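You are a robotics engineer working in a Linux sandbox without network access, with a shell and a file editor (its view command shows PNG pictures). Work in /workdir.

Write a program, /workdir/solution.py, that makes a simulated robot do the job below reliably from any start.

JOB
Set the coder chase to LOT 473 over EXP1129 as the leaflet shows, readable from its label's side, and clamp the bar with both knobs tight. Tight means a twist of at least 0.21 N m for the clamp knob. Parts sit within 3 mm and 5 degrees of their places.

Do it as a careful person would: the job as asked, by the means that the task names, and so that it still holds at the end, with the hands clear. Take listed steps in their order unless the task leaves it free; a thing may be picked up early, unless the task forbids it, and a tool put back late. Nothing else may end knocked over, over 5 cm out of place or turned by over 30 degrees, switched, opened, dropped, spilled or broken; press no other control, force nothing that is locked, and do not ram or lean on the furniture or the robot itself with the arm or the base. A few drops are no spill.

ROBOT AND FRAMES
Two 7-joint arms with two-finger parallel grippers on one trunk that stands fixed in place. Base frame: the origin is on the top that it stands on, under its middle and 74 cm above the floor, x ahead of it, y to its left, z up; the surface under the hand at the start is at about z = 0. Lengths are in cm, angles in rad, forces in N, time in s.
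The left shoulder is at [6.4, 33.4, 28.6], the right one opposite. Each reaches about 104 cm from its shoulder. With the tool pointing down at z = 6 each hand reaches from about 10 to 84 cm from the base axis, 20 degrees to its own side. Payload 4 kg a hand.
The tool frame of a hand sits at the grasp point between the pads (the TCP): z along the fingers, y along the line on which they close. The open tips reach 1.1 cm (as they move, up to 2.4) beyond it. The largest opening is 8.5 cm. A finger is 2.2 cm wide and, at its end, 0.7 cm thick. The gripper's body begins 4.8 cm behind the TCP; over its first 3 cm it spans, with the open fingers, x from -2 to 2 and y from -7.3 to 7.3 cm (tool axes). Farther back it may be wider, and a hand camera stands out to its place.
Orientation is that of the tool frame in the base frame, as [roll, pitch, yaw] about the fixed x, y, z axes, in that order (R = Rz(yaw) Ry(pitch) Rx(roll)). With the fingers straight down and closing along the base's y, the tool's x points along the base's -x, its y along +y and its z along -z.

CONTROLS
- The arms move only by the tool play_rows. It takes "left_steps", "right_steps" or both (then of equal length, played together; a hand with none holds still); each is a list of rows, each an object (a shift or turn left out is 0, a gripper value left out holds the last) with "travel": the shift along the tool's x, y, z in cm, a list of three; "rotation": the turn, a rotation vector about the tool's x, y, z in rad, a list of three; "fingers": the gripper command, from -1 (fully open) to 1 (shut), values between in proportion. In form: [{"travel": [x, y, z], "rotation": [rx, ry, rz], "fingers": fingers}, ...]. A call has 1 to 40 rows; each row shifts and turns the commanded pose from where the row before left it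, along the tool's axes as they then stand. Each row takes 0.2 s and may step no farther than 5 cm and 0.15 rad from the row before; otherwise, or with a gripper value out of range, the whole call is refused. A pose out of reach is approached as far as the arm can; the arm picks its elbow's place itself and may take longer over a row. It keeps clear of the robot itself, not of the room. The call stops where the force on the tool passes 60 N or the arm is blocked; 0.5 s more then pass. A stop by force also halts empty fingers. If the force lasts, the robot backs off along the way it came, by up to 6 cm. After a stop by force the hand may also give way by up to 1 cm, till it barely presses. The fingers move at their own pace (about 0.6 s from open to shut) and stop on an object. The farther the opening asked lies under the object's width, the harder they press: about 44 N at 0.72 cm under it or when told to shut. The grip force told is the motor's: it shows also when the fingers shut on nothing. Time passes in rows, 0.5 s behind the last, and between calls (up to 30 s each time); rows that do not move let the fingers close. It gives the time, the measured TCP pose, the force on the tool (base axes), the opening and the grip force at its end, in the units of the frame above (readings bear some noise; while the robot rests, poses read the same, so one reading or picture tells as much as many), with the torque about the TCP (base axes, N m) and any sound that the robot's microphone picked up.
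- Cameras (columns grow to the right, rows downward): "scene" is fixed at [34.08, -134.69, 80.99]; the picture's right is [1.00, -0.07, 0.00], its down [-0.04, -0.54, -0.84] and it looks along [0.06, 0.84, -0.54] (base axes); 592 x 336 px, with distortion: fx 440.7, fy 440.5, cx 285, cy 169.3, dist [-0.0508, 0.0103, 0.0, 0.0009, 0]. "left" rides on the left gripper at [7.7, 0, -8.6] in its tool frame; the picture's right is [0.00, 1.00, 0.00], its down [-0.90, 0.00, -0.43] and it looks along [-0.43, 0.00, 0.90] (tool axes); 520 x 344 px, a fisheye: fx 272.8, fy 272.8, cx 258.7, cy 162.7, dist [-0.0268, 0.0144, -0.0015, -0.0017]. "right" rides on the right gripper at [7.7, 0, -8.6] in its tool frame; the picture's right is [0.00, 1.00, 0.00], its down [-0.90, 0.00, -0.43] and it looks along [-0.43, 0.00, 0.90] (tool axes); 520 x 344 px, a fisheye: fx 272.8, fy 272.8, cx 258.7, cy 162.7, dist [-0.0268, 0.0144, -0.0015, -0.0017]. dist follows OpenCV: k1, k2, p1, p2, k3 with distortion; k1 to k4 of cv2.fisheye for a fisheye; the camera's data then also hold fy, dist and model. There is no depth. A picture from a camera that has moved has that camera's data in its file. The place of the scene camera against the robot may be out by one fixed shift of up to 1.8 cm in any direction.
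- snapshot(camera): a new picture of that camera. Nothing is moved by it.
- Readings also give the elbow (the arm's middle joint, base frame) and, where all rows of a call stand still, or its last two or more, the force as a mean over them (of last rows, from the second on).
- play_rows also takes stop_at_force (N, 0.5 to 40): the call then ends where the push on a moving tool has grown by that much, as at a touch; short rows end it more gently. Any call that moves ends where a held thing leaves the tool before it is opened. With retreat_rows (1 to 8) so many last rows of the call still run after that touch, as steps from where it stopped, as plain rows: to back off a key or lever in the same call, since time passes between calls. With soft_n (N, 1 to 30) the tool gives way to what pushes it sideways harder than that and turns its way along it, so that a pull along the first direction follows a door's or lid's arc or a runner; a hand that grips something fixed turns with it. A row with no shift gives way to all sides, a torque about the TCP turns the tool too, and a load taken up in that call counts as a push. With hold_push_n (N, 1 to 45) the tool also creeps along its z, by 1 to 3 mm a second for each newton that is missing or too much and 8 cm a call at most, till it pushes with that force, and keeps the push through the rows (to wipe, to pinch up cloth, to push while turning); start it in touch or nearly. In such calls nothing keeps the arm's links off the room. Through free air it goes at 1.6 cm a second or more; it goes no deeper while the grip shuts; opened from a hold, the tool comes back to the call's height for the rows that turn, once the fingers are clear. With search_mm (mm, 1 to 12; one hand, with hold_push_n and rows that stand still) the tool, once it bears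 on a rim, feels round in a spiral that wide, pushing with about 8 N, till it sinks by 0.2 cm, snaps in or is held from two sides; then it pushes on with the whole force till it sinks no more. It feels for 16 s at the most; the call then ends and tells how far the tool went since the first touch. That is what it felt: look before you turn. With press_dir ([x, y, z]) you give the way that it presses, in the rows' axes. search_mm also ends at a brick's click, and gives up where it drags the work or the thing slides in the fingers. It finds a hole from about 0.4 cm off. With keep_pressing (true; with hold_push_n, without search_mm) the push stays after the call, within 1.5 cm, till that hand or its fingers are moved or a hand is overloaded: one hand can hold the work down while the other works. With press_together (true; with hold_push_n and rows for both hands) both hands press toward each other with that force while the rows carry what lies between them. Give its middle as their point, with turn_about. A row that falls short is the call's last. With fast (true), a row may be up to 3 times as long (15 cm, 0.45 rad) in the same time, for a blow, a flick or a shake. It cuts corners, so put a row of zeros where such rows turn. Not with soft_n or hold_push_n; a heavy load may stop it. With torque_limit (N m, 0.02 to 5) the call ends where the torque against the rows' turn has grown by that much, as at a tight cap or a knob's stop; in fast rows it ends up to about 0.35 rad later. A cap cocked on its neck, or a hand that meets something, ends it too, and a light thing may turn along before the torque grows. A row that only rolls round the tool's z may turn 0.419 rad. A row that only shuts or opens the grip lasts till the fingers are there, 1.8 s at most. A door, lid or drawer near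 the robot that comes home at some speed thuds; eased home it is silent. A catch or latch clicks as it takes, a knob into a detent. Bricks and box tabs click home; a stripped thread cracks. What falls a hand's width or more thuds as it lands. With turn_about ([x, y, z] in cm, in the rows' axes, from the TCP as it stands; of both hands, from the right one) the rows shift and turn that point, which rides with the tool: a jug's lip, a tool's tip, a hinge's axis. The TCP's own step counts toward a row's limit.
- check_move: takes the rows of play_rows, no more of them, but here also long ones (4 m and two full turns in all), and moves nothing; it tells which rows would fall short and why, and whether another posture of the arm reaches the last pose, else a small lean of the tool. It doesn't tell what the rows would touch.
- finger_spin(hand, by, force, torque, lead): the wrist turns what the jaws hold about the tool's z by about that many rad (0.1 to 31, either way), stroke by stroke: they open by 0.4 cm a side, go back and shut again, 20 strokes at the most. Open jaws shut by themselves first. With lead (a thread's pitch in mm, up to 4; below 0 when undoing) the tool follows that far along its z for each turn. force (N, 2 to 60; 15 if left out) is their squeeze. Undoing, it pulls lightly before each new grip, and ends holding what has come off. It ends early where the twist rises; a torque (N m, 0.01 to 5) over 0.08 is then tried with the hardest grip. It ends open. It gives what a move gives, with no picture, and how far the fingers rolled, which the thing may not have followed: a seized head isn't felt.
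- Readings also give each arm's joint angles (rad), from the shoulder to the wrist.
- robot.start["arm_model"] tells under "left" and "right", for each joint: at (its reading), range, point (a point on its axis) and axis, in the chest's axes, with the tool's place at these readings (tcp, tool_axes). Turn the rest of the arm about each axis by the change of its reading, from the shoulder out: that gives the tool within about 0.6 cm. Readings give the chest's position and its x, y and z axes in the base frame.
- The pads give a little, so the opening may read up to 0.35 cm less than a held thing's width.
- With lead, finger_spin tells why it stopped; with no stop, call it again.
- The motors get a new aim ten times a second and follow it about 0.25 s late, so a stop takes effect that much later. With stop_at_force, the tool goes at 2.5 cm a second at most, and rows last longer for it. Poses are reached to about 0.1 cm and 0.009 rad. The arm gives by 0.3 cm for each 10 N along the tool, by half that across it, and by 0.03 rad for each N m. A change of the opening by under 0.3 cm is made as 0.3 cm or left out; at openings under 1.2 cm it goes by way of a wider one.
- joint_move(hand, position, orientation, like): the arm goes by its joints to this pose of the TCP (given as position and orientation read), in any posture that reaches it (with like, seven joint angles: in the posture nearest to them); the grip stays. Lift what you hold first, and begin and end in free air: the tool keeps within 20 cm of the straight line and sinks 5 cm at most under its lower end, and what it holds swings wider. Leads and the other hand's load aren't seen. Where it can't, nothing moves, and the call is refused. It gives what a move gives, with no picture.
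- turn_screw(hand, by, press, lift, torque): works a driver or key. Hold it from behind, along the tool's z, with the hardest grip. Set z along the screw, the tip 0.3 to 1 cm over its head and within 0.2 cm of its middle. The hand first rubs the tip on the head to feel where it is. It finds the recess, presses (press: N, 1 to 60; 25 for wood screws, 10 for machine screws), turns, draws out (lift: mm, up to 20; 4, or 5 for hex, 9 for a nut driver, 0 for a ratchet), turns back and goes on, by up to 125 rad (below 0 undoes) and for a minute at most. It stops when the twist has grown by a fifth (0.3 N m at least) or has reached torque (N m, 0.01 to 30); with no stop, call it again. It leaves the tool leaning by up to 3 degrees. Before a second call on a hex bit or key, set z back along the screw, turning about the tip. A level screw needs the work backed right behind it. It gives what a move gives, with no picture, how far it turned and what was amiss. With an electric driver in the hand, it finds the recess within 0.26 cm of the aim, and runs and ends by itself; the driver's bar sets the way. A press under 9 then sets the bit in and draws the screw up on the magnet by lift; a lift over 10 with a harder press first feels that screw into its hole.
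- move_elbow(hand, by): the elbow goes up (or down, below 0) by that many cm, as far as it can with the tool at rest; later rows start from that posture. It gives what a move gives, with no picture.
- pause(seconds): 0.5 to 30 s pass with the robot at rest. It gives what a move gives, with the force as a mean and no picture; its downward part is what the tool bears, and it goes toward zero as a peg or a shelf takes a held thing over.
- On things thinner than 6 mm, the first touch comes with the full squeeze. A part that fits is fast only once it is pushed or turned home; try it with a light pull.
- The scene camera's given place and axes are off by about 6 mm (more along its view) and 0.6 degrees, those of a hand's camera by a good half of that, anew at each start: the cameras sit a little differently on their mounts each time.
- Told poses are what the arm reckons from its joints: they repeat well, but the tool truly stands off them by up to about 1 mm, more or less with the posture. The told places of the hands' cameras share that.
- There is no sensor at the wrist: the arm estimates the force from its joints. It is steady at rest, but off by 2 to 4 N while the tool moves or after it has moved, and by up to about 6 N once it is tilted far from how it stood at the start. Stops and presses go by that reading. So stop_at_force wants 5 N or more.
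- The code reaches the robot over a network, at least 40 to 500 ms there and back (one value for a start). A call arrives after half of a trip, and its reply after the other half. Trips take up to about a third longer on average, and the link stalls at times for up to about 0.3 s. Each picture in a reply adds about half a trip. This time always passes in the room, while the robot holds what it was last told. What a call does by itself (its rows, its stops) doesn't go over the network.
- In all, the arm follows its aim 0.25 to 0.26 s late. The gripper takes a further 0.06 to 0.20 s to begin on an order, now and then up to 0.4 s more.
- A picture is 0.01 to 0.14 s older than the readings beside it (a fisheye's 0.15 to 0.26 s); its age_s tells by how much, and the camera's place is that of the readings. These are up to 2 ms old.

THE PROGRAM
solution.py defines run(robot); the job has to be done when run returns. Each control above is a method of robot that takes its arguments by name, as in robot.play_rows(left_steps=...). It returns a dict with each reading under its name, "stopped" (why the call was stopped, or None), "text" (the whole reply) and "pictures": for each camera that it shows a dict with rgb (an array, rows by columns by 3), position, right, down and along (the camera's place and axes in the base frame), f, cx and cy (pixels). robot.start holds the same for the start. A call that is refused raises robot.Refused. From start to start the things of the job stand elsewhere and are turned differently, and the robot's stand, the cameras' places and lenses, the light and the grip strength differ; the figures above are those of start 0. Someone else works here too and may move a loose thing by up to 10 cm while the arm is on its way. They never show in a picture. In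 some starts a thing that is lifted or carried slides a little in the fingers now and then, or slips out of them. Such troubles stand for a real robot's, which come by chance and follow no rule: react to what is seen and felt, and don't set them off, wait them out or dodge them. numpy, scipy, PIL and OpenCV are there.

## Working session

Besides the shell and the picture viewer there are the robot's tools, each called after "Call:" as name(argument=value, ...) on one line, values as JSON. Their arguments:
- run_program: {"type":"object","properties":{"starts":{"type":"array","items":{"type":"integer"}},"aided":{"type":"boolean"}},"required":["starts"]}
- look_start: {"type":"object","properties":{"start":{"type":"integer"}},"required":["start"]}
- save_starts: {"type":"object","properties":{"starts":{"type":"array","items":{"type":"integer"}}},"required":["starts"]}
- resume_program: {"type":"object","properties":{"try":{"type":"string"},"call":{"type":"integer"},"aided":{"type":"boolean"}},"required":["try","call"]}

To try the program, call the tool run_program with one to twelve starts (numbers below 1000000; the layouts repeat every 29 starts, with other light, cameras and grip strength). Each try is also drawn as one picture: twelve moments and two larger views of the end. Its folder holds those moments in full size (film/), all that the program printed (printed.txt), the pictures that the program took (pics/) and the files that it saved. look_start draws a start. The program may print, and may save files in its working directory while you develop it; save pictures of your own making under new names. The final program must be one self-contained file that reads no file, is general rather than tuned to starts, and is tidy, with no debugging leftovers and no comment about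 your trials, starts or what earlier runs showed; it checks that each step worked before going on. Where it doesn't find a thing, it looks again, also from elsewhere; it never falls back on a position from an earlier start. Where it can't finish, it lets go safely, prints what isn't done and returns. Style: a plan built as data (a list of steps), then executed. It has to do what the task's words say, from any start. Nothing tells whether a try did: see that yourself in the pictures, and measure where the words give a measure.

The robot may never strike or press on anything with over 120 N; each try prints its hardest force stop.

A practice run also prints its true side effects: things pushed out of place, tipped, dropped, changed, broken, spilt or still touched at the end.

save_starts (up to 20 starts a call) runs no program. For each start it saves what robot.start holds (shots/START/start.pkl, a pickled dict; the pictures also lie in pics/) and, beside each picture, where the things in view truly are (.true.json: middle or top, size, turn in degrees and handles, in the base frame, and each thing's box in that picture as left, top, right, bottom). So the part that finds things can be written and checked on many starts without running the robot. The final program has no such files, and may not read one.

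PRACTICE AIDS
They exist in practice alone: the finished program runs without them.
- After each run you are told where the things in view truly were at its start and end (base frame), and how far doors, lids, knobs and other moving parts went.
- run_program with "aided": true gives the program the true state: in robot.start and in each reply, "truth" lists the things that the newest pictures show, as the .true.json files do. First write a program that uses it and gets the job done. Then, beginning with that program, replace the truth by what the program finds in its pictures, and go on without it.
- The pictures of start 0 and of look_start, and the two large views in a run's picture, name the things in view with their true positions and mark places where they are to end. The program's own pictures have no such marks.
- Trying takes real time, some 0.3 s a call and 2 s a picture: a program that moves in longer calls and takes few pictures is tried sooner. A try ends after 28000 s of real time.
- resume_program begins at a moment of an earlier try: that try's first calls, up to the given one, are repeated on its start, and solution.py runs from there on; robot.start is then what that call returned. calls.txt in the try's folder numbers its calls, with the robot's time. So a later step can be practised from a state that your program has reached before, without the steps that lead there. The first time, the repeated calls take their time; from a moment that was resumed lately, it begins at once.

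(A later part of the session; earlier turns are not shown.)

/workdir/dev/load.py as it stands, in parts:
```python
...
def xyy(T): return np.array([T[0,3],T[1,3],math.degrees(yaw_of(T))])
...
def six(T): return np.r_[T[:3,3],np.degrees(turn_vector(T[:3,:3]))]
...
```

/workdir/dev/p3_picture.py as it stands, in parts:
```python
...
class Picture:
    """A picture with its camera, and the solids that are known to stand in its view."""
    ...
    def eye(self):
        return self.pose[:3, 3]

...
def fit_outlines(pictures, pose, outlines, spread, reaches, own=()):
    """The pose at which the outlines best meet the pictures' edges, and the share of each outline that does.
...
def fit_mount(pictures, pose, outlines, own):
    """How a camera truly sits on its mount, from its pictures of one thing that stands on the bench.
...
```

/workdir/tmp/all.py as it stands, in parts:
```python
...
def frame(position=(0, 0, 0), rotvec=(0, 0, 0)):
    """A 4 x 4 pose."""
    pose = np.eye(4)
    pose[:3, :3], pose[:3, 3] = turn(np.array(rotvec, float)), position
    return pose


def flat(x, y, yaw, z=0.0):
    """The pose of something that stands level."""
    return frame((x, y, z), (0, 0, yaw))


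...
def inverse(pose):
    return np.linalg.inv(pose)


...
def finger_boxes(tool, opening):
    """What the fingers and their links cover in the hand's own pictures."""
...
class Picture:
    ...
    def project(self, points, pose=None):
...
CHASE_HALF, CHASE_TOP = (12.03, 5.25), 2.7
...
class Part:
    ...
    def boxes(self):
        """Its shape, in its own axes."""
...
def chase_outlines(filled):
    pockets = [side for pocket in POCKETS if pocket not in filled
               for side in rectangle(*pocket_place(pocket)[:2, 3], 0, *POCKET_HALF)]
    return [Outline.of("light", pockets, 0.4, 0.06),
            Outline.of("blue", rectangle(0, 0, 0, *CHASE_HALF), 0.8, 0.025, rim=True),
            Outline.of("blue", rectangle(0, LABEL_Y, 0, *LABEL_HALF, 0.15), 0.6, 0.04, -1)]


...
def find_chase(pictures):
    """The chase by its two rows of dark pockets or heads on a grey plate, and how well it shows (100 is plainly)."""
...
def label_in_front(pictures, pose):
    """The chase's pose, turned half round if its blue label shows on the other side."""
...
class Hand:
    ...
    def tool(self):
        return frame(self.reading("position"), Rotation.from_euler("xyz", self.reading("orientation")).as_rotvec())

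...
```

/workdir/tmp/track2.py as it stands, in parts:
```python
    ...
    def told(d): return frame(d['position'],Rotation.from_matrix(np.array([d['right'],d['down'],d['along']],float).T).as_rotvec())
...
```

View /workdir/tmp/a.png

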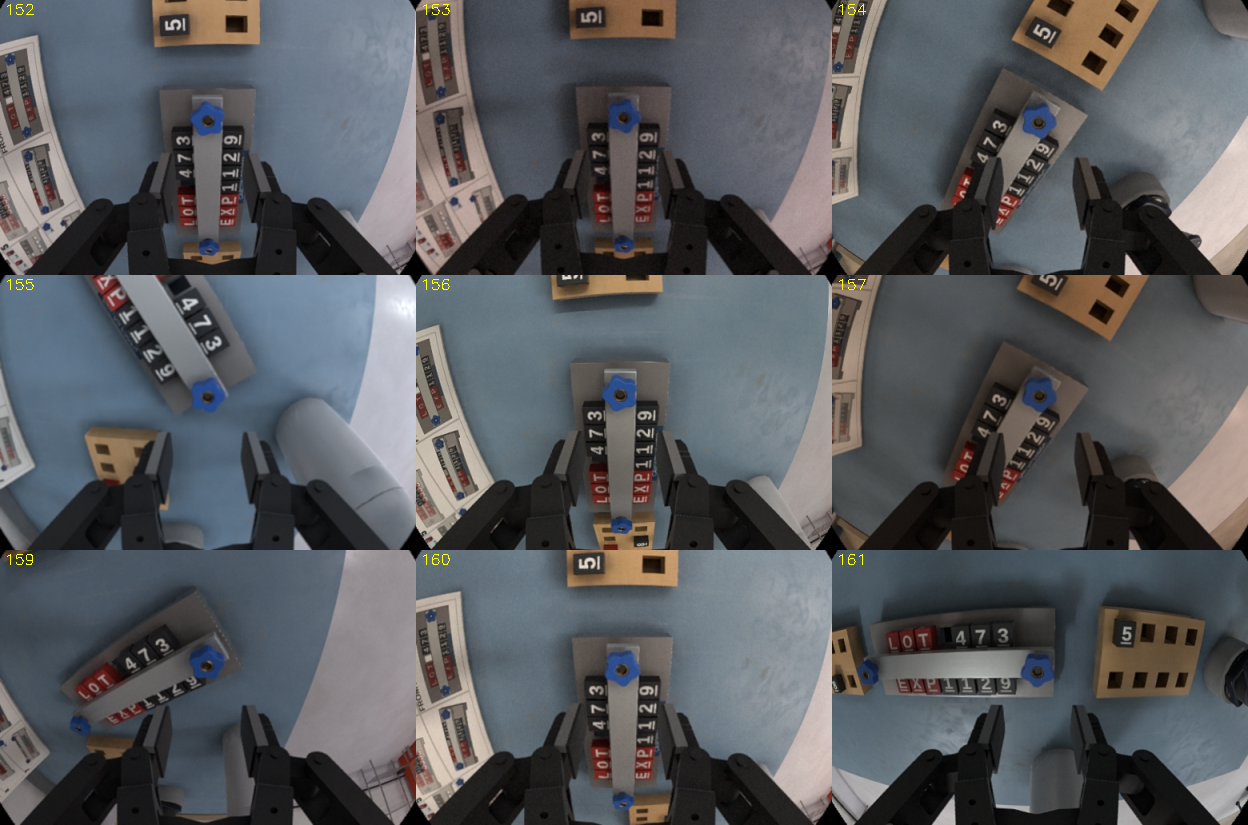

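View /workdir/tmp/b.png

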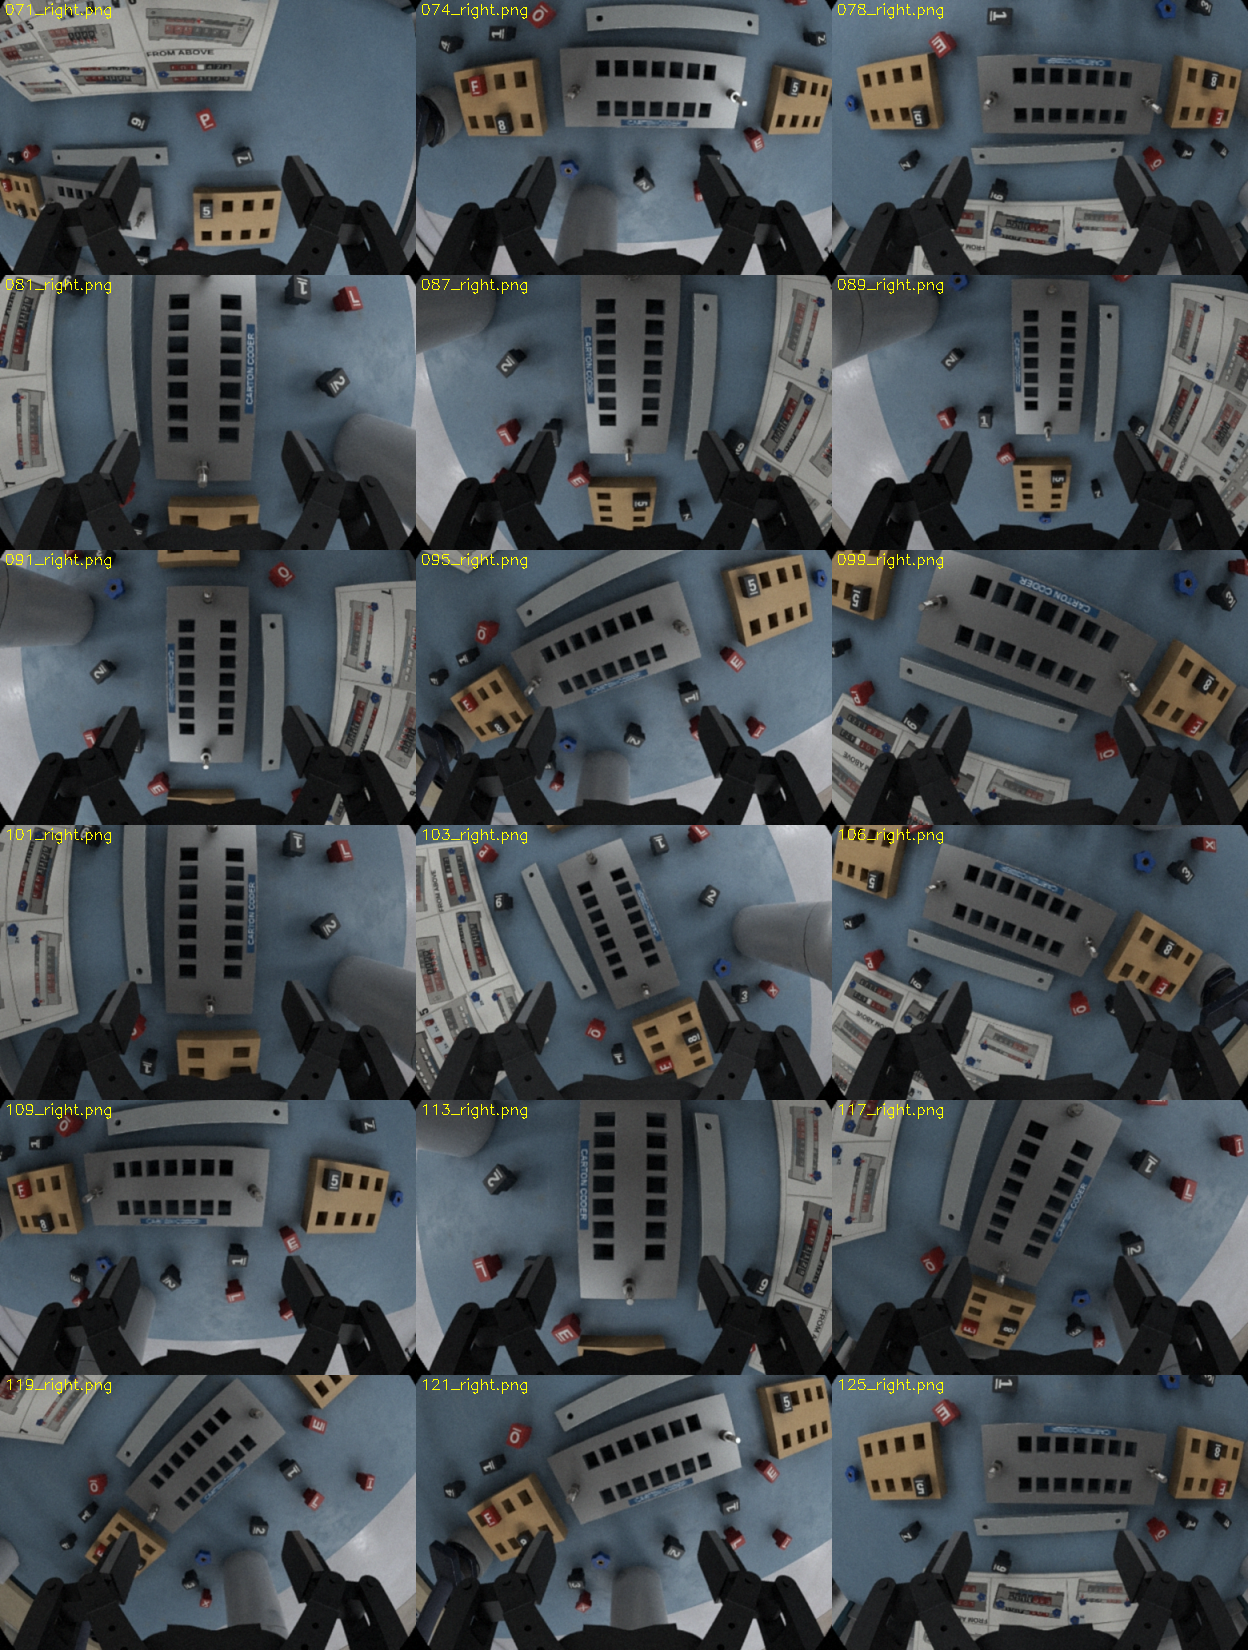

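```bash
cd /workdir; sed -n '/^@dataclass/,/^def fit_mount/p' dev/p3_picture.py | head -120; cat > tmp/c.py <<'EOF'
__name__='x'
exec(open('/workdir/tmp/k.py').read())
CAM=frame((7.7,0,-8.6),Rotation.from_matrix(np.array([[0,1,0],[-.9,0,-.43],[-.43,0,.9]]).T).as_rotvec())
def picb(run,n,tint=None,op=8.5):
    f=glob.glob(f'/workdir/runs/{run}/pics/{n:03d}_*.png')[0];d=json.load(open(f[:-3]+'json'));d['rgb']=cv2.imread(f)[...,::-1];p=Picture(d,[],tint);p.tool=p.told@inverse(CAM);p.blockers=finger_boxes(p.tool,op);return p
def TINT(run,ns): return np.median([picb(run,n).tint for n in ns])
EOF
cat > tmp/c2.py <<'EOF'
exec(open('/workdir/tmp/c.py').read())
run='054_start158';t=TINT(run,(18,22,26));print(t,[picb(run,n).tint for n in (74,78,81,87)])
ch=flat(28.3,-24.6,math.radians(-46),CHASE_TOP)
for ns in ((74,78,81,87),(91,95,99,101),(106,109,113,117),(121,125,130,133)):
    ps=[picb(run,n,t) for n in ns]
    own=Part('chase',np.eye(4)).boxes()[1:]
    m,p,met=fit_mount(ps,ch,chase_outlines({}),own);print(ns,six(m),xyy(p),met)
    for q in ps: print('   ',fit_outlines([q],p,chase_outlines({}),np.array([.05,.05,.02,.001,.001,.005]),(0.15,),own)[1])
EOF
python3 tmp/c2.py
```

```text
@dataclass
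class Outline:
    """Points on a thing's edges, each with the way along its edge and the way in which a picture's value rises."""
    channel: str
    points: np.ndarray
    along: np.ndarray
    rising: np.ndarray
    least: float
    rim: bool = False
    either: bool = False

    @staticmethod
    def of(channel, sides, step, least, sign=1, rim=False):
        """From sides (a, b) that go anticlockwise round an area; sign is 1 where the value is higher outside.

        With sign 0 it may be higher on either side.  Of a rim, only the sides far from the camera count.
        """
        points, along = [], []
        for a, b in np.array(sides, float):
            length = np.linalg.norm(b - a)
            count = max(1, round(length / step))
            points += [a + (b - a) * (i + 0.5) / count for i in range(count)]
            along += [(b - a) / length] * count
        rising = (sign or 1) * np.cross(along, UP)
        return Outline(channel, np.array(points), np.array(along), rising, least, rim, not sign)


def rectangle(x, y, z, half_x, half_y, trim=0.25):
    """Its four sides, without the corners."""
    corners = np.array([(x - half_x, y - half_y, z), (x + half_x, y - half_y, z),
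                        (x + half_x, y + half_y, z), (x - half_x, y + half_y, z)])
    sides = []
    for a, b in zip(corners, np.roll(corners, -1, axis=0)):
        cut = trim * (b - a) / np.linalg.norm(b - a)
        sides.append((a + cut, b - cut))
    return sides


def circle(x, y, z, radius, count=16):
    corners = [(x + radius * math.cos(a), y + radius * math.sin(a), z) for a in np.linspace(0, 2 * math.pi, count + 1)]
    return list(zip(corners, corners[1:]))


@dataclass
class Sighting:
    """Where a picture shows the points of an outline; only the place across each edge counts."""
    picture: Picture
    points: np.ndarray
    pixels: np.ndarray
    across: np.ndarray
    sought: int

    def errors(self, pose, camera=None):
        return ((self.picture.project(apply(pose, self.points), camera) - self.pixels) * self.across).sum(axis=1)


def sight(picture, pose, outline, reach, own=()):
    """Looks for each point of the outline up to reach from where it should show."""
    seen = picture.sees(apply(pose, outline.points), [Box(pose @ b.pose, b.half) for b in own])
    if outline.rim:
        seen &= ((apply(inverse(pose), picture.eye) - outline.points) * np.cross(outline.along, UP)).sum(axis=1) < 0
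    points = outline.points[seen]
    if not len(points):
        return Sighting(picture, points, np.zeros((0, 2)), np.zeros((0, 2)), 0)
    pixels = picture.project(apply(pose, points))
    along, rising = (picture.project(apply(pose, points + 0.1 * way[seen])) - pixels
                     for way in (outline.along, outline.rising))
    along /= np.linalg.norm(along, axis=1, keepdims=True)
    across = along[:, ::-1] * (1, -1)
    scale = (across * rising).sum(axis=1)
    across *= np.sign(scale)[:, None]
    reaches = np.maximum(np.abs(scale) * 10 * reach, 1.5)[:, None]
    offsets = span(reaches.max() + 1.5, 0.25)
    line = pixels[:, None] + across[:, None] * offsets[:, None]
    image = getattr(picture, outline.channel)
    profile = sum(picture.sample(image, line + along[:, None] * s) for s in (-1, 0, 1)) / 3
    slope = np.gradient(cv2.GaussianBlur(profile, (9, 1), 2.0), axis=1) * 4
    slope = np.abs(slope) if outline.either else slope
    peak = (slope > np.roll(slope, 1, 1)) & (slope >= np.roll(slope, -1, 1)) & (np.abs(offsets) <= reaches)
    worth = np.where(peak & (slope > outline.least), slope * (1 - 0.6 * (offsets / reaches) ** 2), 0)
    rows = np.flatnonzero(worth.max(axis=1) > 0)
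    columns = worth[rows].argmax(axis=1)
    before, top, after = (slope[rows, columns + k] for k in (-1, 0, 1))
    found = offsets[columns] + 0.125 * (before - after) / (before - 2 * top + after)
    return Sighting(picture, points[rows], pixels[rows] + across[rows] * found[:, None], across[rows], len(points))


def nudged(pose, values):
    return pose @ frame(values[:3], values[3:6])


def best_fit(errors, spread, starts, weight):
    """The six values that make the errors least, sought from the best of some shifts; each counts in its spread."""
    start = min((np.r_[shift / (spread[:3] + 1e-9), 0, 0, 0] for shift in starts),
                key=lambda values: np.linalg.norm(errors(values)))
    return least_squares(lambda v: np.concatenate([v - 10, weight * errors(v - 10)]), start + 10, diff_step=0.002,
                         max_nfev=25).x - 10


def softened(errors, scale):
    """Errors that count less and less beyond the scale."""
    return np.sign(errors) * np.sqrt(np.log1p((errors / scale) ** 2))


def fit_outlines(pictures, pose, outlines, spread, reaches, own=()):
    """The pose at which the outlines best meet the pictures' edges, and the share of each outline that does.

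    spread says how far the pose may be off along and about its own axes.
    """
    spread, values = np.array(spread, float), np.zeros(6)
    for reach in reaches:
        groups = [[sight(p, nudged(pose, values * spread), outline, reach, own) for p in pictures]
                  for outline in outlines]

        def errors(v):
            moved = nudged(pose, v * spread)
            return np.concatenate([v] + [softened(s.errors(moved), max(4 * reach, 0.7)) for g in groups for s in g])
        values = least_squares(errors, values, max_nfev=15).x
    pose = nudged(pose, values * spread)
    met = [sum((np.abs(s.errors(pose)) < max(4 * reaches[-1], 1.0)).sum() for s in group)
0.3100896 [np.float32(0.2842393), np.float32(0.31897473), np.float32(0.2919624), np.float32(0.289567)]
(74, 78, 81, 87) [-0.2   0.47 -0.05 -0.32 -0.09  0.03] [ 28.35 -24.59 -45.73] 0.8629032258064516
    [0.96 1.   0.83]
    [0.81 1.   0.97]
    [0.9  1.   0.97]
    [0.94 1.   0.9 ]
(91, 95, 99, 101) [-0.16  0.51 -0.04 -0.18 -0.14 -0.03] [ 28.34 -24.58 -45.66] 0.9122137404580153
    [0.93 1.   0.97]
    [0.93 1.   0.93]
    [0.89 1.   1.  ]
    [0.87 1.   0.97]
(106, 109, 113, 117) [-0.15  0.42 -0.06 -0.38 -0.12 -0.06] [ 28.35 -24.6  -45.6 ] 0.8866396761133604
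    [0.84 1.   0.97]
    [0.9 1.  0.8]
    [0.9  0.98 0.97]
    [0.98 1.   0.97]
(121, 125, 130, 133) [-0.16  0.45 -0.05 -0.38 -0.18  0.22] [ 28.35 -24.6  -45.9 ] 0.8674698795180723
    [0.94 1.   0.97]
    [0.81 1.   0.97]
    [0.87 1.   0.97]
    [0.92 1.   1.  ]
```

```bash
cd /workdir; cat > tmp/z.py <<'EOF'
exec(open('/workdir/tmp/c.py').read())
run='054_start158';tiles=[]
for n in (579,584,604,612,614,620,625,632,635,641,649,652,657,664,668,672,677,679):
    p=picb(run,n)
    c=np.array([10,-24.7,1.2]) if n<590 else np.array([9.4,-19.8,1.5])
    u=p.project(c[None])[0];r=int(3.2*p.focal[0]/np.linalg.norm(c-p.eye))
    im=cv2.getRectSubPix(p.rgb[...,::-1].astype(np.uint8),(2*r,2*r),tuple(map(float,u)));im=cv2.resize(im,(210,210),interpolation=cv2.INTER_CUBIC)
    im=np.uint8(np.clip(im*1.7,0,255));cv2.putText(im,str(n),(4,14),0,.5,(0,255,255),1);tiles.append(im)
    print(n,(p.eye-c).round(1),p.tool[:3,3].round(1),p.tool[:3,2].round(2))
cv2.imwrite('tmp/a.png',np.vstack([np.hstack(tiles[i:i+6]) for i in range(0,18,6)]))
EOF
python3 tmp/z.py; python3 - <<'EOF'
import json
for t in json.load(open('/workdir/shots/13/pics/000_scene.true.json'))['things']:
    if 'knob' in t['name']: print(t)
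EOF
```

```text
579 [ 1.5  2.9 21.2] [ 12.  -21.   10.9] [-0.3  -0.52 -0.8 ]
584 [ 0.3  0.4 13.2] [ 10.7 -23.5   2.9] [-0.3  -0.52 -0.8 ]
604 [ 8.5  3.5 25.8] [ 23.  -17.8  17.1] [-0.24  0.07 -0.97]
612 [ 8.5  3.5 25.5] [ 23.  -17.8  16.8] [-0.24  0.08 -0.97]
614 [ 1.6 -1.6 32.4] [ 15.8 -21.4  23.3] [-0.3  -0.   -0.95]
620 [ 6.9  9.4 16.1] [ 11.4 -18.6  11.1] [-0.13 -0.21 -0.97]
625 [6.3 8.6 8.1] [ 10.9 -19.4   3.1] [-0.12 -0.21 -0.97]
632 [-2.8 -1.5 32.4] [  4.7 -16.9  23.4] [ 0.11 -0.27 -0.96]
635 [-0.8 -3.4 19.8] [ 11.2 -18.5  11.1] [-0.12 -0.21 -0.97]
641 [-1.3 -4.3 11.8] [ 10.7 -19.4   3.1] [-0.13 -0.21 -0.97]
649 [ 1.4 -1.5 32.3] [ 12.7 -16.9  23.4] [-0.11 -0.27 -0.96]
652 [10.5  5.6 16. ] [ 11.6 -19.   11.1] [-0.21 -0.12 -0.97]
657 [9.7 5.  8.6] [ 10.8 -19.6   3.7] [-0.22 -0.13 -0.97]
664 [ 5.4  6.6 31. ] [  9.4 -18.6  23.9] [-0. -0. -1.]
668 [-0.4 -1.3 29.9] [  9.1 -20.8  19.8] [-0.25 -0.59 -0.76]
672 [-3.2 -2.6 19.8] [ 10.8 -19.7  11.1] [-0.22 -0.12 -0.97]
677 [ 1.5 -1.5 32.3] [ 12.7 -16.8  23.3] [-0.11 -0.27 -0.96]
679 [-9.4  4.8 16.1] [  8.3 -19.8  11.1] [ 0.21 -0.12 -0.97]
{'name': 'clamp knob', 'centre': [10.0, -24.7, 1.0], 'size': [3.1, 3.0, 1.9], 'yaw': 93.0, 'tilt': 0, 'foot_top_z': [0.0, 1.9], 'box': [266, 238, 280, 253]}
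```

View /workdir/tmp/a.png

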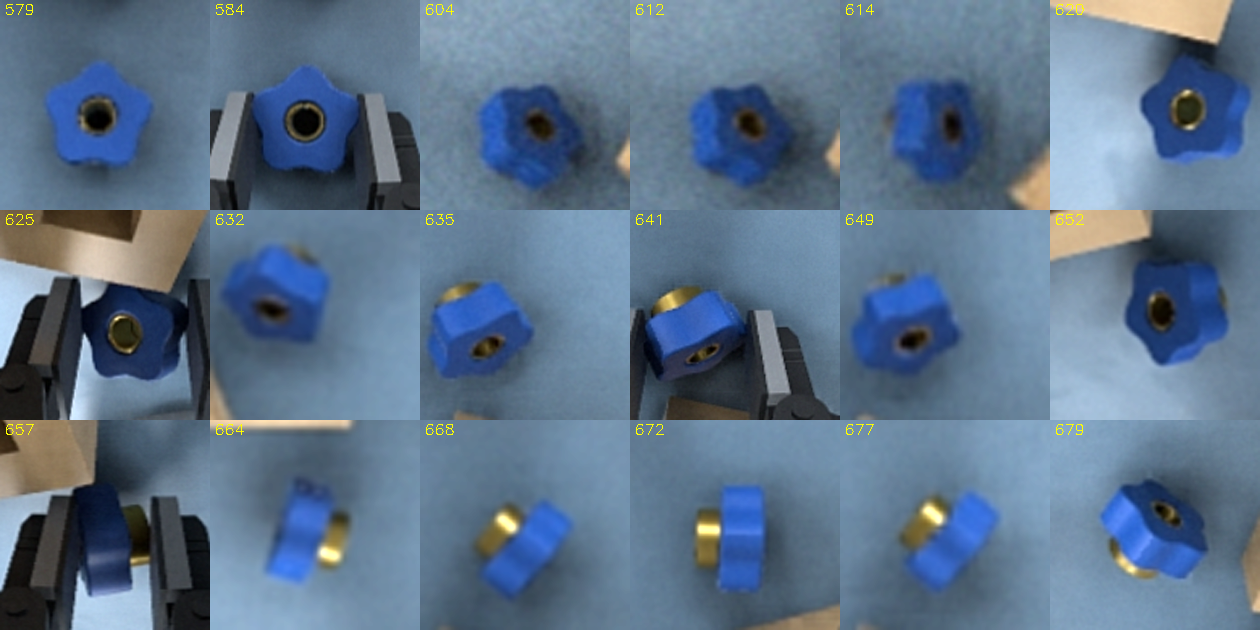

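```bash
cd /workdir; cat > tmp/c3.py <<'EOF'
exec(open('/workdir/tmp/c.py').read())
run='054_start158';t=TINT(run,(18,22,26))
own=Part('chase',np.eye(4)).boxes()[1:]
for n,ns in ((89,(91,95,99,101)),(103,(106,109,113,117)),(119,(121,125,130,133))):
    ch,sc=find_chase([picb(run,n,t)]);print(n,xyy(ch),sc)
    ps=[picb(run,k,t) for k in ns]
    pose=label_in_front(ps,ch);print('  label',xyy(pose))
    m,p,met=fit_mount(ps,pose,chase_outlines({}),own);print('  ',six(m),xyy(p),met)
    for q in ps: print('   ',fit_outlines([q],p,chase_outlines({}),np.array([.05,.05,.02,.001,.001,.005]),(0.15,),own)[1])
EOF
python3 tmp/c3.py; sed -n 1,75p dev/p6_hand.py; cat dev/p4_room.py | head -40
```

```text
89 [ 28. -24. -46.] 132.3687744140625
  label [ 28. -24. -46.]
   [ 0.17  0.36 -0.03 -0.06 -0.31  0.17] [ 27.99 -24.32 -45.89] 0.45714285714285713
    [0.92 1.   0.97]
    [0.39 0.57 0.63]
    [0.89 1.   1.  ]
    [0.33 0.82 0.83]
103 [ 28.5 -25.5 -46. ] 131.1431884765625
  label [ 28.5 -25.5 -46. ]
   [-0.11  0.   -0.19 -0.36 -0.07 -0.22] [ 28.47 -24.92 -45.4 ] 0.3534136546184739
    [0.84 1.   0.97]
    [0.4  0.41 0.  ]
    [0.28 0.8  0.83]
    [0.98 1.   0.97]
119 [ 29. -25. -46.] 124.4364013671875
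  label [ 29. -25. -46.]
   [-0.16  0.45 -0.05 -0.37 -0.18  0.22] [ 28.35 -24.6  -45.91] 0.8674698795180723
    [0.93 1.   0.97]
    [0.81 1.   0.97]
    [0.87 1.   0.97]
    [0.91 1.   1.  ]
# ---------------------------------------------------------------- moving a hand

TRAVEL_FLOOR, HOVER, EMPTY = 7.4, 8.0, 1.1
LONGEST_HOP = np.array([0.8] * 6 + [2.0])
NO_BALLS = np.zeros((0, 4))


def finger_command(opening):
    return float(np.clip(1 - 2 * opening / FULL_OPENING, -1, 1))


def rows_along(start, tools, pace):
    """Rows from the start through poses that lie close together; pace is the share of the longest allowed step."""
    def size(a, b):
        return max(np.divide(apart(a, b), (4.6, 0.14))) / pace

    rows, at = [], start
    for tool, later in zip(tools, [*tools[1:], None]):
        if later is None or size(at, later) > 1:
            count = math.ceil(size(at, tool) + 1e-9)
            stops = [at] + [between(at, tool, (i + 1) / count) for i in range(count)]
            rows += [{"travel": step[:3, 3].tolist(), "rotation": turn_vector(step[:3, :3]).tolist()}
                     for step in (inverse(a) @ b for a, b in zip(stops, stops[1:]))]
            at = tool
    return rows


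def way_out(tool, rise=0.0):
    """Poses from a grip up to where the hand may travel: straight up by rise, then back along the fingers."""
    back = (HOVER - rise) / max(-tool[2, 2], 0.5)
    return np.array([raised(tool, z) for z in np.arange(0, rise, 0.75)]
                    + [raised(tool, rise) @ frame((0, 0, -z)) for z in np.linspace(0, back, 9)])


def way_between(postures, free):
    """A short way from the first posture to the second, by way of the others, along legs for which free holds."""
    costs = np.linalg.norm((postures[:, None] - postures) * (LEVERS + 20), axis=-1)
    queue, done = [(0, 0, 0, [])], set()
    for _ in range(2500):
        while queue and queue[0][2] in done:
            heapq.heappop(queue)
        if not queue:
            break
        _, cost, node, path = heapq.heappop(queue)
        if not path or free(postures[path[-1]], postures[node]):
            if node == 1:
                return postures[path + [node]]
            done.add(node)
            for n in set(range(len(postures))) - done:
                total = cost + costs[node, n] + 5
                heapq.heappush(queue, (total + (2 if path else 1) * costs[n, 1], total, n, path + [node]))
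    return None


class Hand:
    """One arm with its gripper, its camera and the part that it holds."""

    def __init__(self, cell, name):
        self.cell, self.name, self.robot = cell, name, cell.robot
        self.arm = Arm(name, cell.robot.start)
        camera = Picture(cell.robot.start["pictures"][name], [])
        self.camera, self.pictures_taken = inverse(self.tool) @ camera.told, 1
        self.mount, self.calibrated = np.eye(4), False
        self.tint, self.last_picture = None, camera
        self.rest, self.failures = None, []
        self.berth, self.load, self.held_at = None, None, None

    def reading(self, key):
        return np.array(self.cell.readings[f"{self.name}_{key}"], float)

    @property
    def other(self):
        return next(hand for hand in self.cell.hands if hand is not self)

    @property
# ---------------------------------------------------------------- the bench and what stands on it for good

REACHED = lattice(np.arange(-25, 100, 0.5), np.arange(-95, 95, 0.5))
SHEET_WIDTH, SHEET_HEIGHT, SHEET_LEAN, WALL_BEHIND = 42.0, 31.3, math.radians(29), 19.0
TRAY_HALF, TRAY_TOP = (7.5, 5.3), 2.7


def sheet_of(leaflet):
    """The leaflet's sheet: x along its foot, y up its face."""
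    return leaflet @ frame(rotvec=(math.pi / 2 - SHEET_LEAN, 0, 0))


def leaflet_solids(leaflet):
    """The sheet and its prop."""
    half = SHEET_WIDTH / 2 + 0.4
    return [box(sheet_of(leaflet), (-half, -0.4, -1.5), (half, SHEET_HEIGHT, 0.4)),
            box(leaflet, (-half, 0, -1), (half, WALL_BEHIND, 0.5)),
            box(leaflet, (-half, 9, 0), (half, WALL_BEHIND, 14))]


def find_wall(pictures, leaflet):
    """The back of the bench, where its blue top ends behind the leaflet."""
    sides = [((55, 0, 0), (24, 0, 0)), ((-24, 0, 0), (-55, 0, 0))]
    wall, _ = fit_outlines(pictures, leaflet @ frame((0, WALL_BEHIND, 0)), [Outline.of("blue", sides, 2, 0.02, -1)],
                           (0, 3, 0, 0, 0, 0.1), (8, 4, 2))
    return wall


def find_leaflet(pictures):
    """The leaflet by its foot, a pale edge of its width on the blue top, and by the printed sheet above that."""
    def slope(picture, axis):
        paleness = np.clip(-picture.at(picture.blue, REACHED), 0.1, 0.3) * (picture.at(picture.light, REACHED) > -0.4)
        return np.gradient(blur(paleness, 1.2), axis=axis)

    def foot(x, y, yaw):
        along = 3 * within(x, y, SHEET_WIDTH / 2, 1.0) - 2 * within(x, y, SHEET_WIDTH / 2 + 8, 1.0)
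        beside = within(np.abs(x) - SHEET_WIDTH / 2 - 5, y - 5, 3, 3) - 0.5 * within(x, y - 4, SHEET_WIDTH / 2, 2)
        return -math.sin(yaw) * along, math.cos(yaw) * along, 0.04 * beside
    foot.radius = SHEET_WIDTH / 2 + 10
```

```bash
cd /workdir; cat dev/wrap.py; echo -----; cat dev/x.py; echo -----; sed -n 76,255p dev/p6_hand.py | grep -v '#D$'; grep -n '"fallen"\|LYING\|ON_ITS_HEAD\|silhouette' dev/p*.py | grep -v '#D$' | cut -c1-170
```

```text
import pickle,time,os
_run=run
_LOG=open('log.txt','w');_N=[0]
def D(*a):
    print(*[np.round(x,3).tolist() if isinstance(x,(np.ndarray,float)) else x for x in a],file=_LOG,flush=True)
def xyy(T): return np.array([T[0,3],T[1,3],T[2,3],math.degrees(yaw_of(T))])
def six(T): return np.r_[T[:3,3],np.degrees(turn_vector(T[:3,:3]))]
RESUME=globals().get('RESUME');ONLY=globals().get('ONLY')
def SKIP(cell,index):
    if RESUME:
        if index<RESUME[1]: return True
        if index==RESUME[1]:
            class U(pickle.Unpickler):
                def persistent_load(s,k): return {'robot':cell.robot,'cell':cell,'bank':cell.bank}.get(k) if k in('robot','cell','bank') else globals()[k]
            vars(cell).update(U(open(f'/workdir/runs/{RESUME[0]}/state{index}.pkl','rb')).load())
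            cell.readings=cell.robot.start if 'left_position' in cell.robot.start else cell.readings
    if ONLY and index not in ONLY: return True
    D('=====',index,PLAN[index][0],cell.readings['time'],'call',_N[0])
    if index:
        class P(pickle.Pickler):
            def persistent_id(s,o):
                if o is cell.robot: return 'robot'
                if o is cell: return 'cell'
                if o is cell.bank: return 'bank'
                if isinstance(o,type) and globals().get(o.__name__) is o and o.__module__==Cell.__module__: return o.__name__
        d=dict(vars(cell));d['pictures']=[];d['readings']={k:v for k,v in cell.readings.items() if k!='pictures'}
        keep=[h.last_picture for h in cell.hands]
        for h in cell.hands:
            h.last_picture=p=copy.copy(h.last_picture);p.rgb=np.zeros(p.rgb.shape[:2]+(0,));p.blue=p.light=None
        P(open(f'state{index}.pkl','wb')).dump(d)
        for h,p in zip(cell.hands,keep): h.last_picture=p
def run(robot):
    rec=[];t0=time.time()
    def pack(r):
        r=dict(r)
        if r.get('pictures'): r['pictures']={c:{**d,'rgb':cv2.imencode('.png',d['rgb'])[1]} for c,d in r['pictures'].items()}
        return r
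    class R:
        start=robot.start; Refused=robot.Refused
        def __getattr__(s,k):
            def f(**a):
                _N[0]+=1
                try: r=getattr(robot,k)(**a)
                except robot.Refused as e:
                    rec.append((k,a,str(e)));D('#',len(rec),k,'REFUSED',e);raise
                rec.append((k,a,pack(r)))
                if r.get('sound') or r.get('sounds'): D('#',len(rec),'SOUND',r.get('sound') or r.get('sounds'))
                if k=='check_move':
                    if 'fall short' in r['text']: D('#',len(rec),r['text'][:5],r['text'].split('(',1)[-1][:100])
                elif k=='snapshot': D('#',len(rec),'snap',a['camera'])
                elif k!='play_rows' or r.get('stopped'): D('#',len(rec),k,{x:y for x,y in a.items() if 'steps' not in x and x not in('position','orientation','like')},(r.get('stopped') or '').split('; the commanded')[0][:160],r.get('time'))
                return r
            return f
    r=R()
    if RESUME:
        r.start={**pickle.load(open(f'/workdir/runs/{RESUME[0]}/rec.pkl','rb'))['start'],**{k:v for k,v in robot.start.items() if k not in('pictures','arm_model')}}
        r.start['pictures']={c:{**d,'rgb':cv2.imdecode(d['rgb'],1)} for c,d in r.start['pictures'].items()}
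    try: _run(r)
    finally:
        D('real',round(time.time()-t0),'cpu',round(time.process_time()))
        pickle.dump({'start':pack(r.start),'rec':rec},open('rec.pkl','wb'))
-----
RESUME=('045_start141',14);ONLY=[14]
_lay=lay_bar
_fc=Cell.fit_chase;_MISS=[]
def fit_chase(self,p):
    _fc(self,p)
    if _MISS and self.busy.load is not None:
        s,a=_MISS.pop();_TRUE[:]=[self.chase.pose]
        self.chase.pose=self.chase.pose@frame((s,0,0))@flat(0,0,a)@frame((-s,0,0))
_TRUE=[]
Cell.fit_chase=fit_chase
_low=lower_into_place
def lower_into_place(cell,*a):
    try: return _low(cell,*a)
    finally:
        if _TRUE: cell.chase.pose=_TRUE.pop()
def test(cell):
    bar=next(p for p in cell.parts if p.kind=='bar')
    h=cell.busy=cell.hands[1];h.calibrated=True
    h.mount=frame((-0.035,0.025,0.351),np.radians([-0.188,-0.151,-0.052]))
    cell.chase.pose=flat(32.971,-26.127,math.radians(-45.01),2.7)
    bar.pose=raised(cell.chase.pose,5)
    cell.forget(bar)
    D('RESULT',attempt(cell,'bar',lay_bar))
    for miss in ((-10.2,0.05),(10.2,-0.05),(-10.2,-0.06)):
        D('----- miss',miss)
        next(p for p in cell.parts if p.kind=='bar').placed=False
        _MISS.append(miss)
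        D('RESULT',attempt(cell,'bar',lay_bar))
PLAN[14]=(PLAN[14][0],test)

_fw=feel_way_in
def feel_way_in(hand,height):
    if not _TRUE: return _fw(hand,height)
    if hand.tool[2,3]>height+1.5:
        hand.play([{}] * 2, hold_push_n=6, search_mm=3, press_dir=(-hand.tool[2, :3]).tolist())
    D('once',hand.tool[2,3]-height)
-----
    def tool(self):
        return frame(self.reading("position"), Rotation.from_euler("xyz", self.reading("orientation")).as_rotvec())

    @property
    def opening(self):
        return float(self.reading("gripper_width"))

    def solids(self, tool=None):
        """The arm and hand as they stand, or as they would with the tool at that pose."""
        elbow = self.reading("elbow") if tool is None else self.arm.links(self.arm.posture(tool[None]))[1][0]
        tool = self.tool if tool is None else tool
        return self.arm.solids(tool, elbow) + [box(tool, (-2.2, -7.3, -10), (2.2, 7.3, 2)),
                                               box(tool, (-6.5, -5, -19), (10, 5, -8))]

    def blockers(self, tool, opening):
        """What hides things from the hand's own camera."""
        return [*self.cell.fixtures, *self.arm.column(), *self.other.arm.column(), *finger_boxes(tool, opening)]

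    def slack(self, poses, opening, load=NO_BALLS, among=None, other=None):
        """How much room each tool pose, or posture, has to spare; below zero it is too close or out of reach.

        A travelling hand stays above all that is low.  One that works among low solids keeps clear of each.
        Unless its solids are given, the other arm is taken to rest.
        """
        postures = self.arm.posture(poses) if poses.ndim == 3 else poses
        tools, elbows, wrists = self.arm.links(postures)
        balls = np.vstack([hand_balls(opening), load])
        centres = tools[:, None, :3, 3] + balls[:, :3] @ tools[:, :3, :3].transpose(0, 2, 1)
        links, link_radii = self.arm.link_balls(elbows, wrists)
        own = len(balls) - len(load)
        margin = 1.0 if among is None else 0.0
        gaps = [20 * self.arm.room(postures)]
        gaps += [(solid.distance(centres) - balls[:, 3]).min(axis=1) - 1 - margin for solid in self.arm.column()]
        other = self.other.solids(self.other.rest) if other is None else other
        for solid, keep in [(s, 0.8) for s in self.cell.fixtures + other[:2]] + [(s, 2.0) for s in other[2:]]:
            gaps.append((solid.distance(centres) - balls[:, 3]).min(axis=1) - keep - margin)
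            gaps.append((solid.distance(links) - link_radii).min(axis=1) - keep + 0.3)
        if among is None:
            gaps.append((centres[..., 2] - balls[:, 3]).min(axis=1) - TRAVEL_FLOOR)
        else:
            gaps.append((centres[:, :own, 2] - balls[:own, 3]).min(axis=1) - 0.1)
            gaps += [(solid.distance(centres) - balls[:, 3]).min(axis=1) - 0.25 for solid in among]
        return np.min(gaps, axis=0)

    def shunned(self, tool):
        """What speaks against a pose because the hand has failed to get to one like it."""
        return 4.0 * sum(max(np.divide(apart(tool, failed), (3, 0.1))) < 1 for failed in self.failures)

    def load_balls(self):
        return NO_BALLS if self.load is None else self.load.balls(self.held_at)

    def route(self, goal, opening):
        """A short way to the goal through free air, as the postures between which the joints go straight."""
        other, load = self.other.solids(), self.load_balls()

        def slack(postures):
            return self.slack(postures, opening, load, other=other)

        ends = np.array([self.reading("joint angles"), self.arm.posture(goal[None])[0]])
        least = min(slack(ends).min(), 0) - 0.15
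        if slack(sweep(*ends)).min() > least:
            return ends
        dice = np.random.default_rng(len(self.failures))
        a, b = self.arm.polar(self.tool), self.arm.polar(goal)
        for wide in (1, 1.5, 2):
            near = a + (b - a) * np.clip(dice.uniform(-1, 2, (400, 6)), 0, 1) + (0, 0, 4 * wide, 0, 0, 0)
            near += dice.normal(0, wide, near.shape) * (0.3, 8, 8, 0.8, 0.1, 0.1) * dice.random((400, 1))
            far = dice.uniform((-2.6, 20, 16, -2.8, 0, 0), (2.6, 60, 46, 2.8, 0, 0), (150, 6))
            nodes = self.arm.posture(self.arm.from_polar(np.vstack([near, far])))
            way = way_between(np.vstack([ends, nodes[slack(nodes) > 0.3]]),
                              lambda *leg: slack(sweep(*leg)).min() > least)
            if way is not None:
                return way
        raise Trouble(f"no free way for the {self.name} hand")

    def call(self, control, **arguments):
        try:
            self.cell.readings = reply = getattr(self.robot, control)(**arguments)
        except self.robot.Refused as refusal:
            raise Declined(f"{control} was refused: {refusal}") from refusal
        if self.load is not None:
            self.load.pose = self.tool @ self.held_at
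            if self.opening < EMPTY or "left the tool" in (reply["stopped"] or ""):
                part, self.load = self.load, None
                self.cell.forget(part)
                raise Trouble(f"{part} slipped out of the fingers")
        return reply

    def play(self, rows, **options):
        return self.call("play_rows", **{f"{self.name}_steps": rows}, **options)

    def follow(self, tools, pace=1.0, opening=None):
        """Moves through poses in free air, after the robot has confirmed that it reaches them."""
        tools = list(tools)
        while tools:
            count = len(tools)
            while len(rows_along(self.tool, tools[:count], pace)) > 38:
                count = count * 3 // 4
            rows, tools = rows_along(self.tool, tools[:count], pace) + [{}], tools[count:]
            verdict = self.robot.check_move(**{f"{self.name}_steps": rows})["text"]
            if "fall short" in verdict:
                raise Trouble(verdict)
            if opening is not None:
                rows[0]["fingers"] = finger_command(opening)
            stopped = self.play(rows)["stopped"]
            if stopped:
                raise Trouble(f"the {self.name} hand was stopped: {stopped}")

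    def feel(self, tools, force=8.0):
        """Moves slowly through poses; tells whether it got to the last without touching anything."""
        stopped = self.play(rows_along(self.tool, list(tools), 0.25) + [{}], stop_at_force=force)["stopped"]
        return not stopped and apart(self.tool, tools[-1])[0] < 0.45

    def hop(self, posture):
        """Goes by its joints to a posture near by or, where the robot declines that, by rows along the same way."""
        tools = self.arm.links(sweep(self.reading("joint angles"), posture))[0]
        orientation = Rotation.from_matrix(tools[-1, :3, :3]).as_euler("xyz")
        try:
            stopped = self.call("joint_move", hand=self.name, position=tools[-1, :3, 3].tolist(),
                                orientation=orientation.tolist(), like=posture.tolist())["stopped"]
        except Declined:
            return self.follow(tools[1:])
        if stopped:
            raise Trouble(f"the {self.name} hand was stopped: {stopped}")

    def travel(self, goal, opening=None):
        """Goes to a pose above the parts, with the other arm out of the way."""
        if self.rest is not goal:
            self.other.withdraw()
            self.cell.busy = self
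        if opening is not None and abs(opening - self.opening) > 0.2:
            self.set_fingers(opening)
        try:
            route = self.route(goal, self.opening)
            for a, b in zip(route, route[1:]):
                for posture in np.linspace(a, b, math.ceil(np.abs((b - a) / LONGEST_HOP).max() + 1e-9) + 1)[1:]:
                    self.hop(posture)
        except Trouble:
            self.failures.append(goal)
            raise

    def withdraw(self):
        if self.rest is not None and max(np.divide(apart(self.tool, self.rest), (2, 0.2))) > 1:
            self.travel(self.rest)

    def set_fingers(self, opening):
        self.play([{"fingers": finger_command(opening)}])

    def leave(self):
        """Goes up from its berth, the way that has room, to where it may travel."""
        top = self.berth.way_in()[0][2, 3]
        if self.tool[2, 3] < top - 0.5:
            way = way_out(self.tool, self.berth.rise)
            self.follow(way[1:max(np.count_nonzero(way[:, 2, 3] < top + 0.3), 2)], 0.5)

    def let_go(self):
        self.load = None
        self.set_fingers(self.berth.opening)
        self.leave()

    def picture(self):
        """A new picture.  The camera's place on the tool is kept as a mean, since the readings bear some noise."""
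        data = self.robot.snapshot(camera=self.name)["pictures"][self.name]
        blockers = self.blockers(self.tool, self.opening) + self.other.solids() + self.solids()[2:4]
        self.last_picture = picture = Picture(data, blockers, self.tint)
        self.pictures_taken += 1
        self.camera = between(self.camera, inverse(self.tool) @ picture.told, 1 / self.pictures_taken)
        picture.pose = picture.told @ self.mount
        picture.tool = picture.told @ inverse(self.camera)
        return picture

    def preview(self, tool, opening):
        """A stand-in for the picture from that pose, to tell what it would show."""
        picture = copy.copy(self.last_picture)
        picture.pose, picture.blockers = tool @ self.camera, self.blockers(tool, opening)
        return picture


dev/p5_parts.py:13:# How the parts rest on a spot of the bench.  A block that is not upright counts as a part of the kind "fallen".
dev/p5_parts.py:15:LYING = [frame((0, -TYPE_HEIGHT / 2, HEAD_HALF[1]), (math.pi / 2, 0, 0)),
dev/p5_parts.py:17:ON_ITS_HEAD = frame(rotvec=(math.pi, 0, 0))
dev/p5_parts.py:54:        return "the fallen block" if self.kind == "fallen" else f"the {self.kind} {self.sign}".strip()
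dev/p5_parts.py:58:        count = {"type": 1, "fallen": 2, "bar": 2, "knob": 12}[self.kind]
dev/p5_parts.py:64:        if self.kind in ("type", "fallen"):
dev/p5_parts.py:83:        if self.kind in ("type", "fallen"):
dev/p5_parts.py:217:def silhouette(pose, eye, points):
dev/p5_parts.py:261:def fit_silhouettes(blots, spot, rests):
dev/p5_parts.py:266:            cover = silhouette(flat(*values) @ rest, blot.eye, blot.points)
dev/p5_parts.py:279:            fits.append(Part("fallen", flat(*fit.x) @ rest, match=1 - fit.fun))
dev/p5_parts.py:293:            if fit_silhouettes([blot_on_bench(picture, spot, known)], spot, (*LYING, ON_ITS_HEAD)).match > 0.7]
dev/p5_parts.py:435:    if part.kind == "fallen":
dev/p8_grips.py:46:    "fallen": list(fallen_grips()),
dev/p8_grips.py:181:    aslant = [grip for grip in GRIPS["fallen"] if from_above(UPRIGHT["type"], grip)]
dev/p8_grips.py:183:    for rest, grips in ((UPRIGHT["type"], GRIPS["type"][:1]), (LYING[0], aslant), (LYING[1], aslant)):
dev/p8_grips.py:196:    rest = next(rest for rest in (UPRIGHT.get(part.kind, UPRIGHT["type"]), *LYING, ON_ITS_HEAD,
dev/p8_grips.py:197:                                  *(lying @ flat(0, 0, math.pi) for lying in LYING)) if from_above(rest, grip))
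dev/p9_job.py:47:    if part.kind == "fallen":
dev/p9_job.py:66:    if part.kind != "fallen":
dev/p9_job.py:147:    standing, lying = (fit_silhouettes(blots, np.median(middles, axis=0), rests)
dev/p9_job.py:148:                       for rests in ([UPRIGHT["type"]], (*LYING, ON_ITS_HEAD)))
dev/p9_job.py:153:        return Part("fallen", read[0].pose)
dev/p9_job.py:154:    return Part("fallen", chase @ lying.pose) if lying.match > 0.5 else None
dev/p9_job.py:173:    part = fit_silhouettes(blots, spot, (UPRIGHT["type"], *LYING, ON_ITS_HEAD))
dev/p9_job.py:181:    on_chase = blot.covered.mean() > 0.008 and fit_silhouettes([blot], middle, (UPRIGHT["type"], *LYING)).match > 0.45
```

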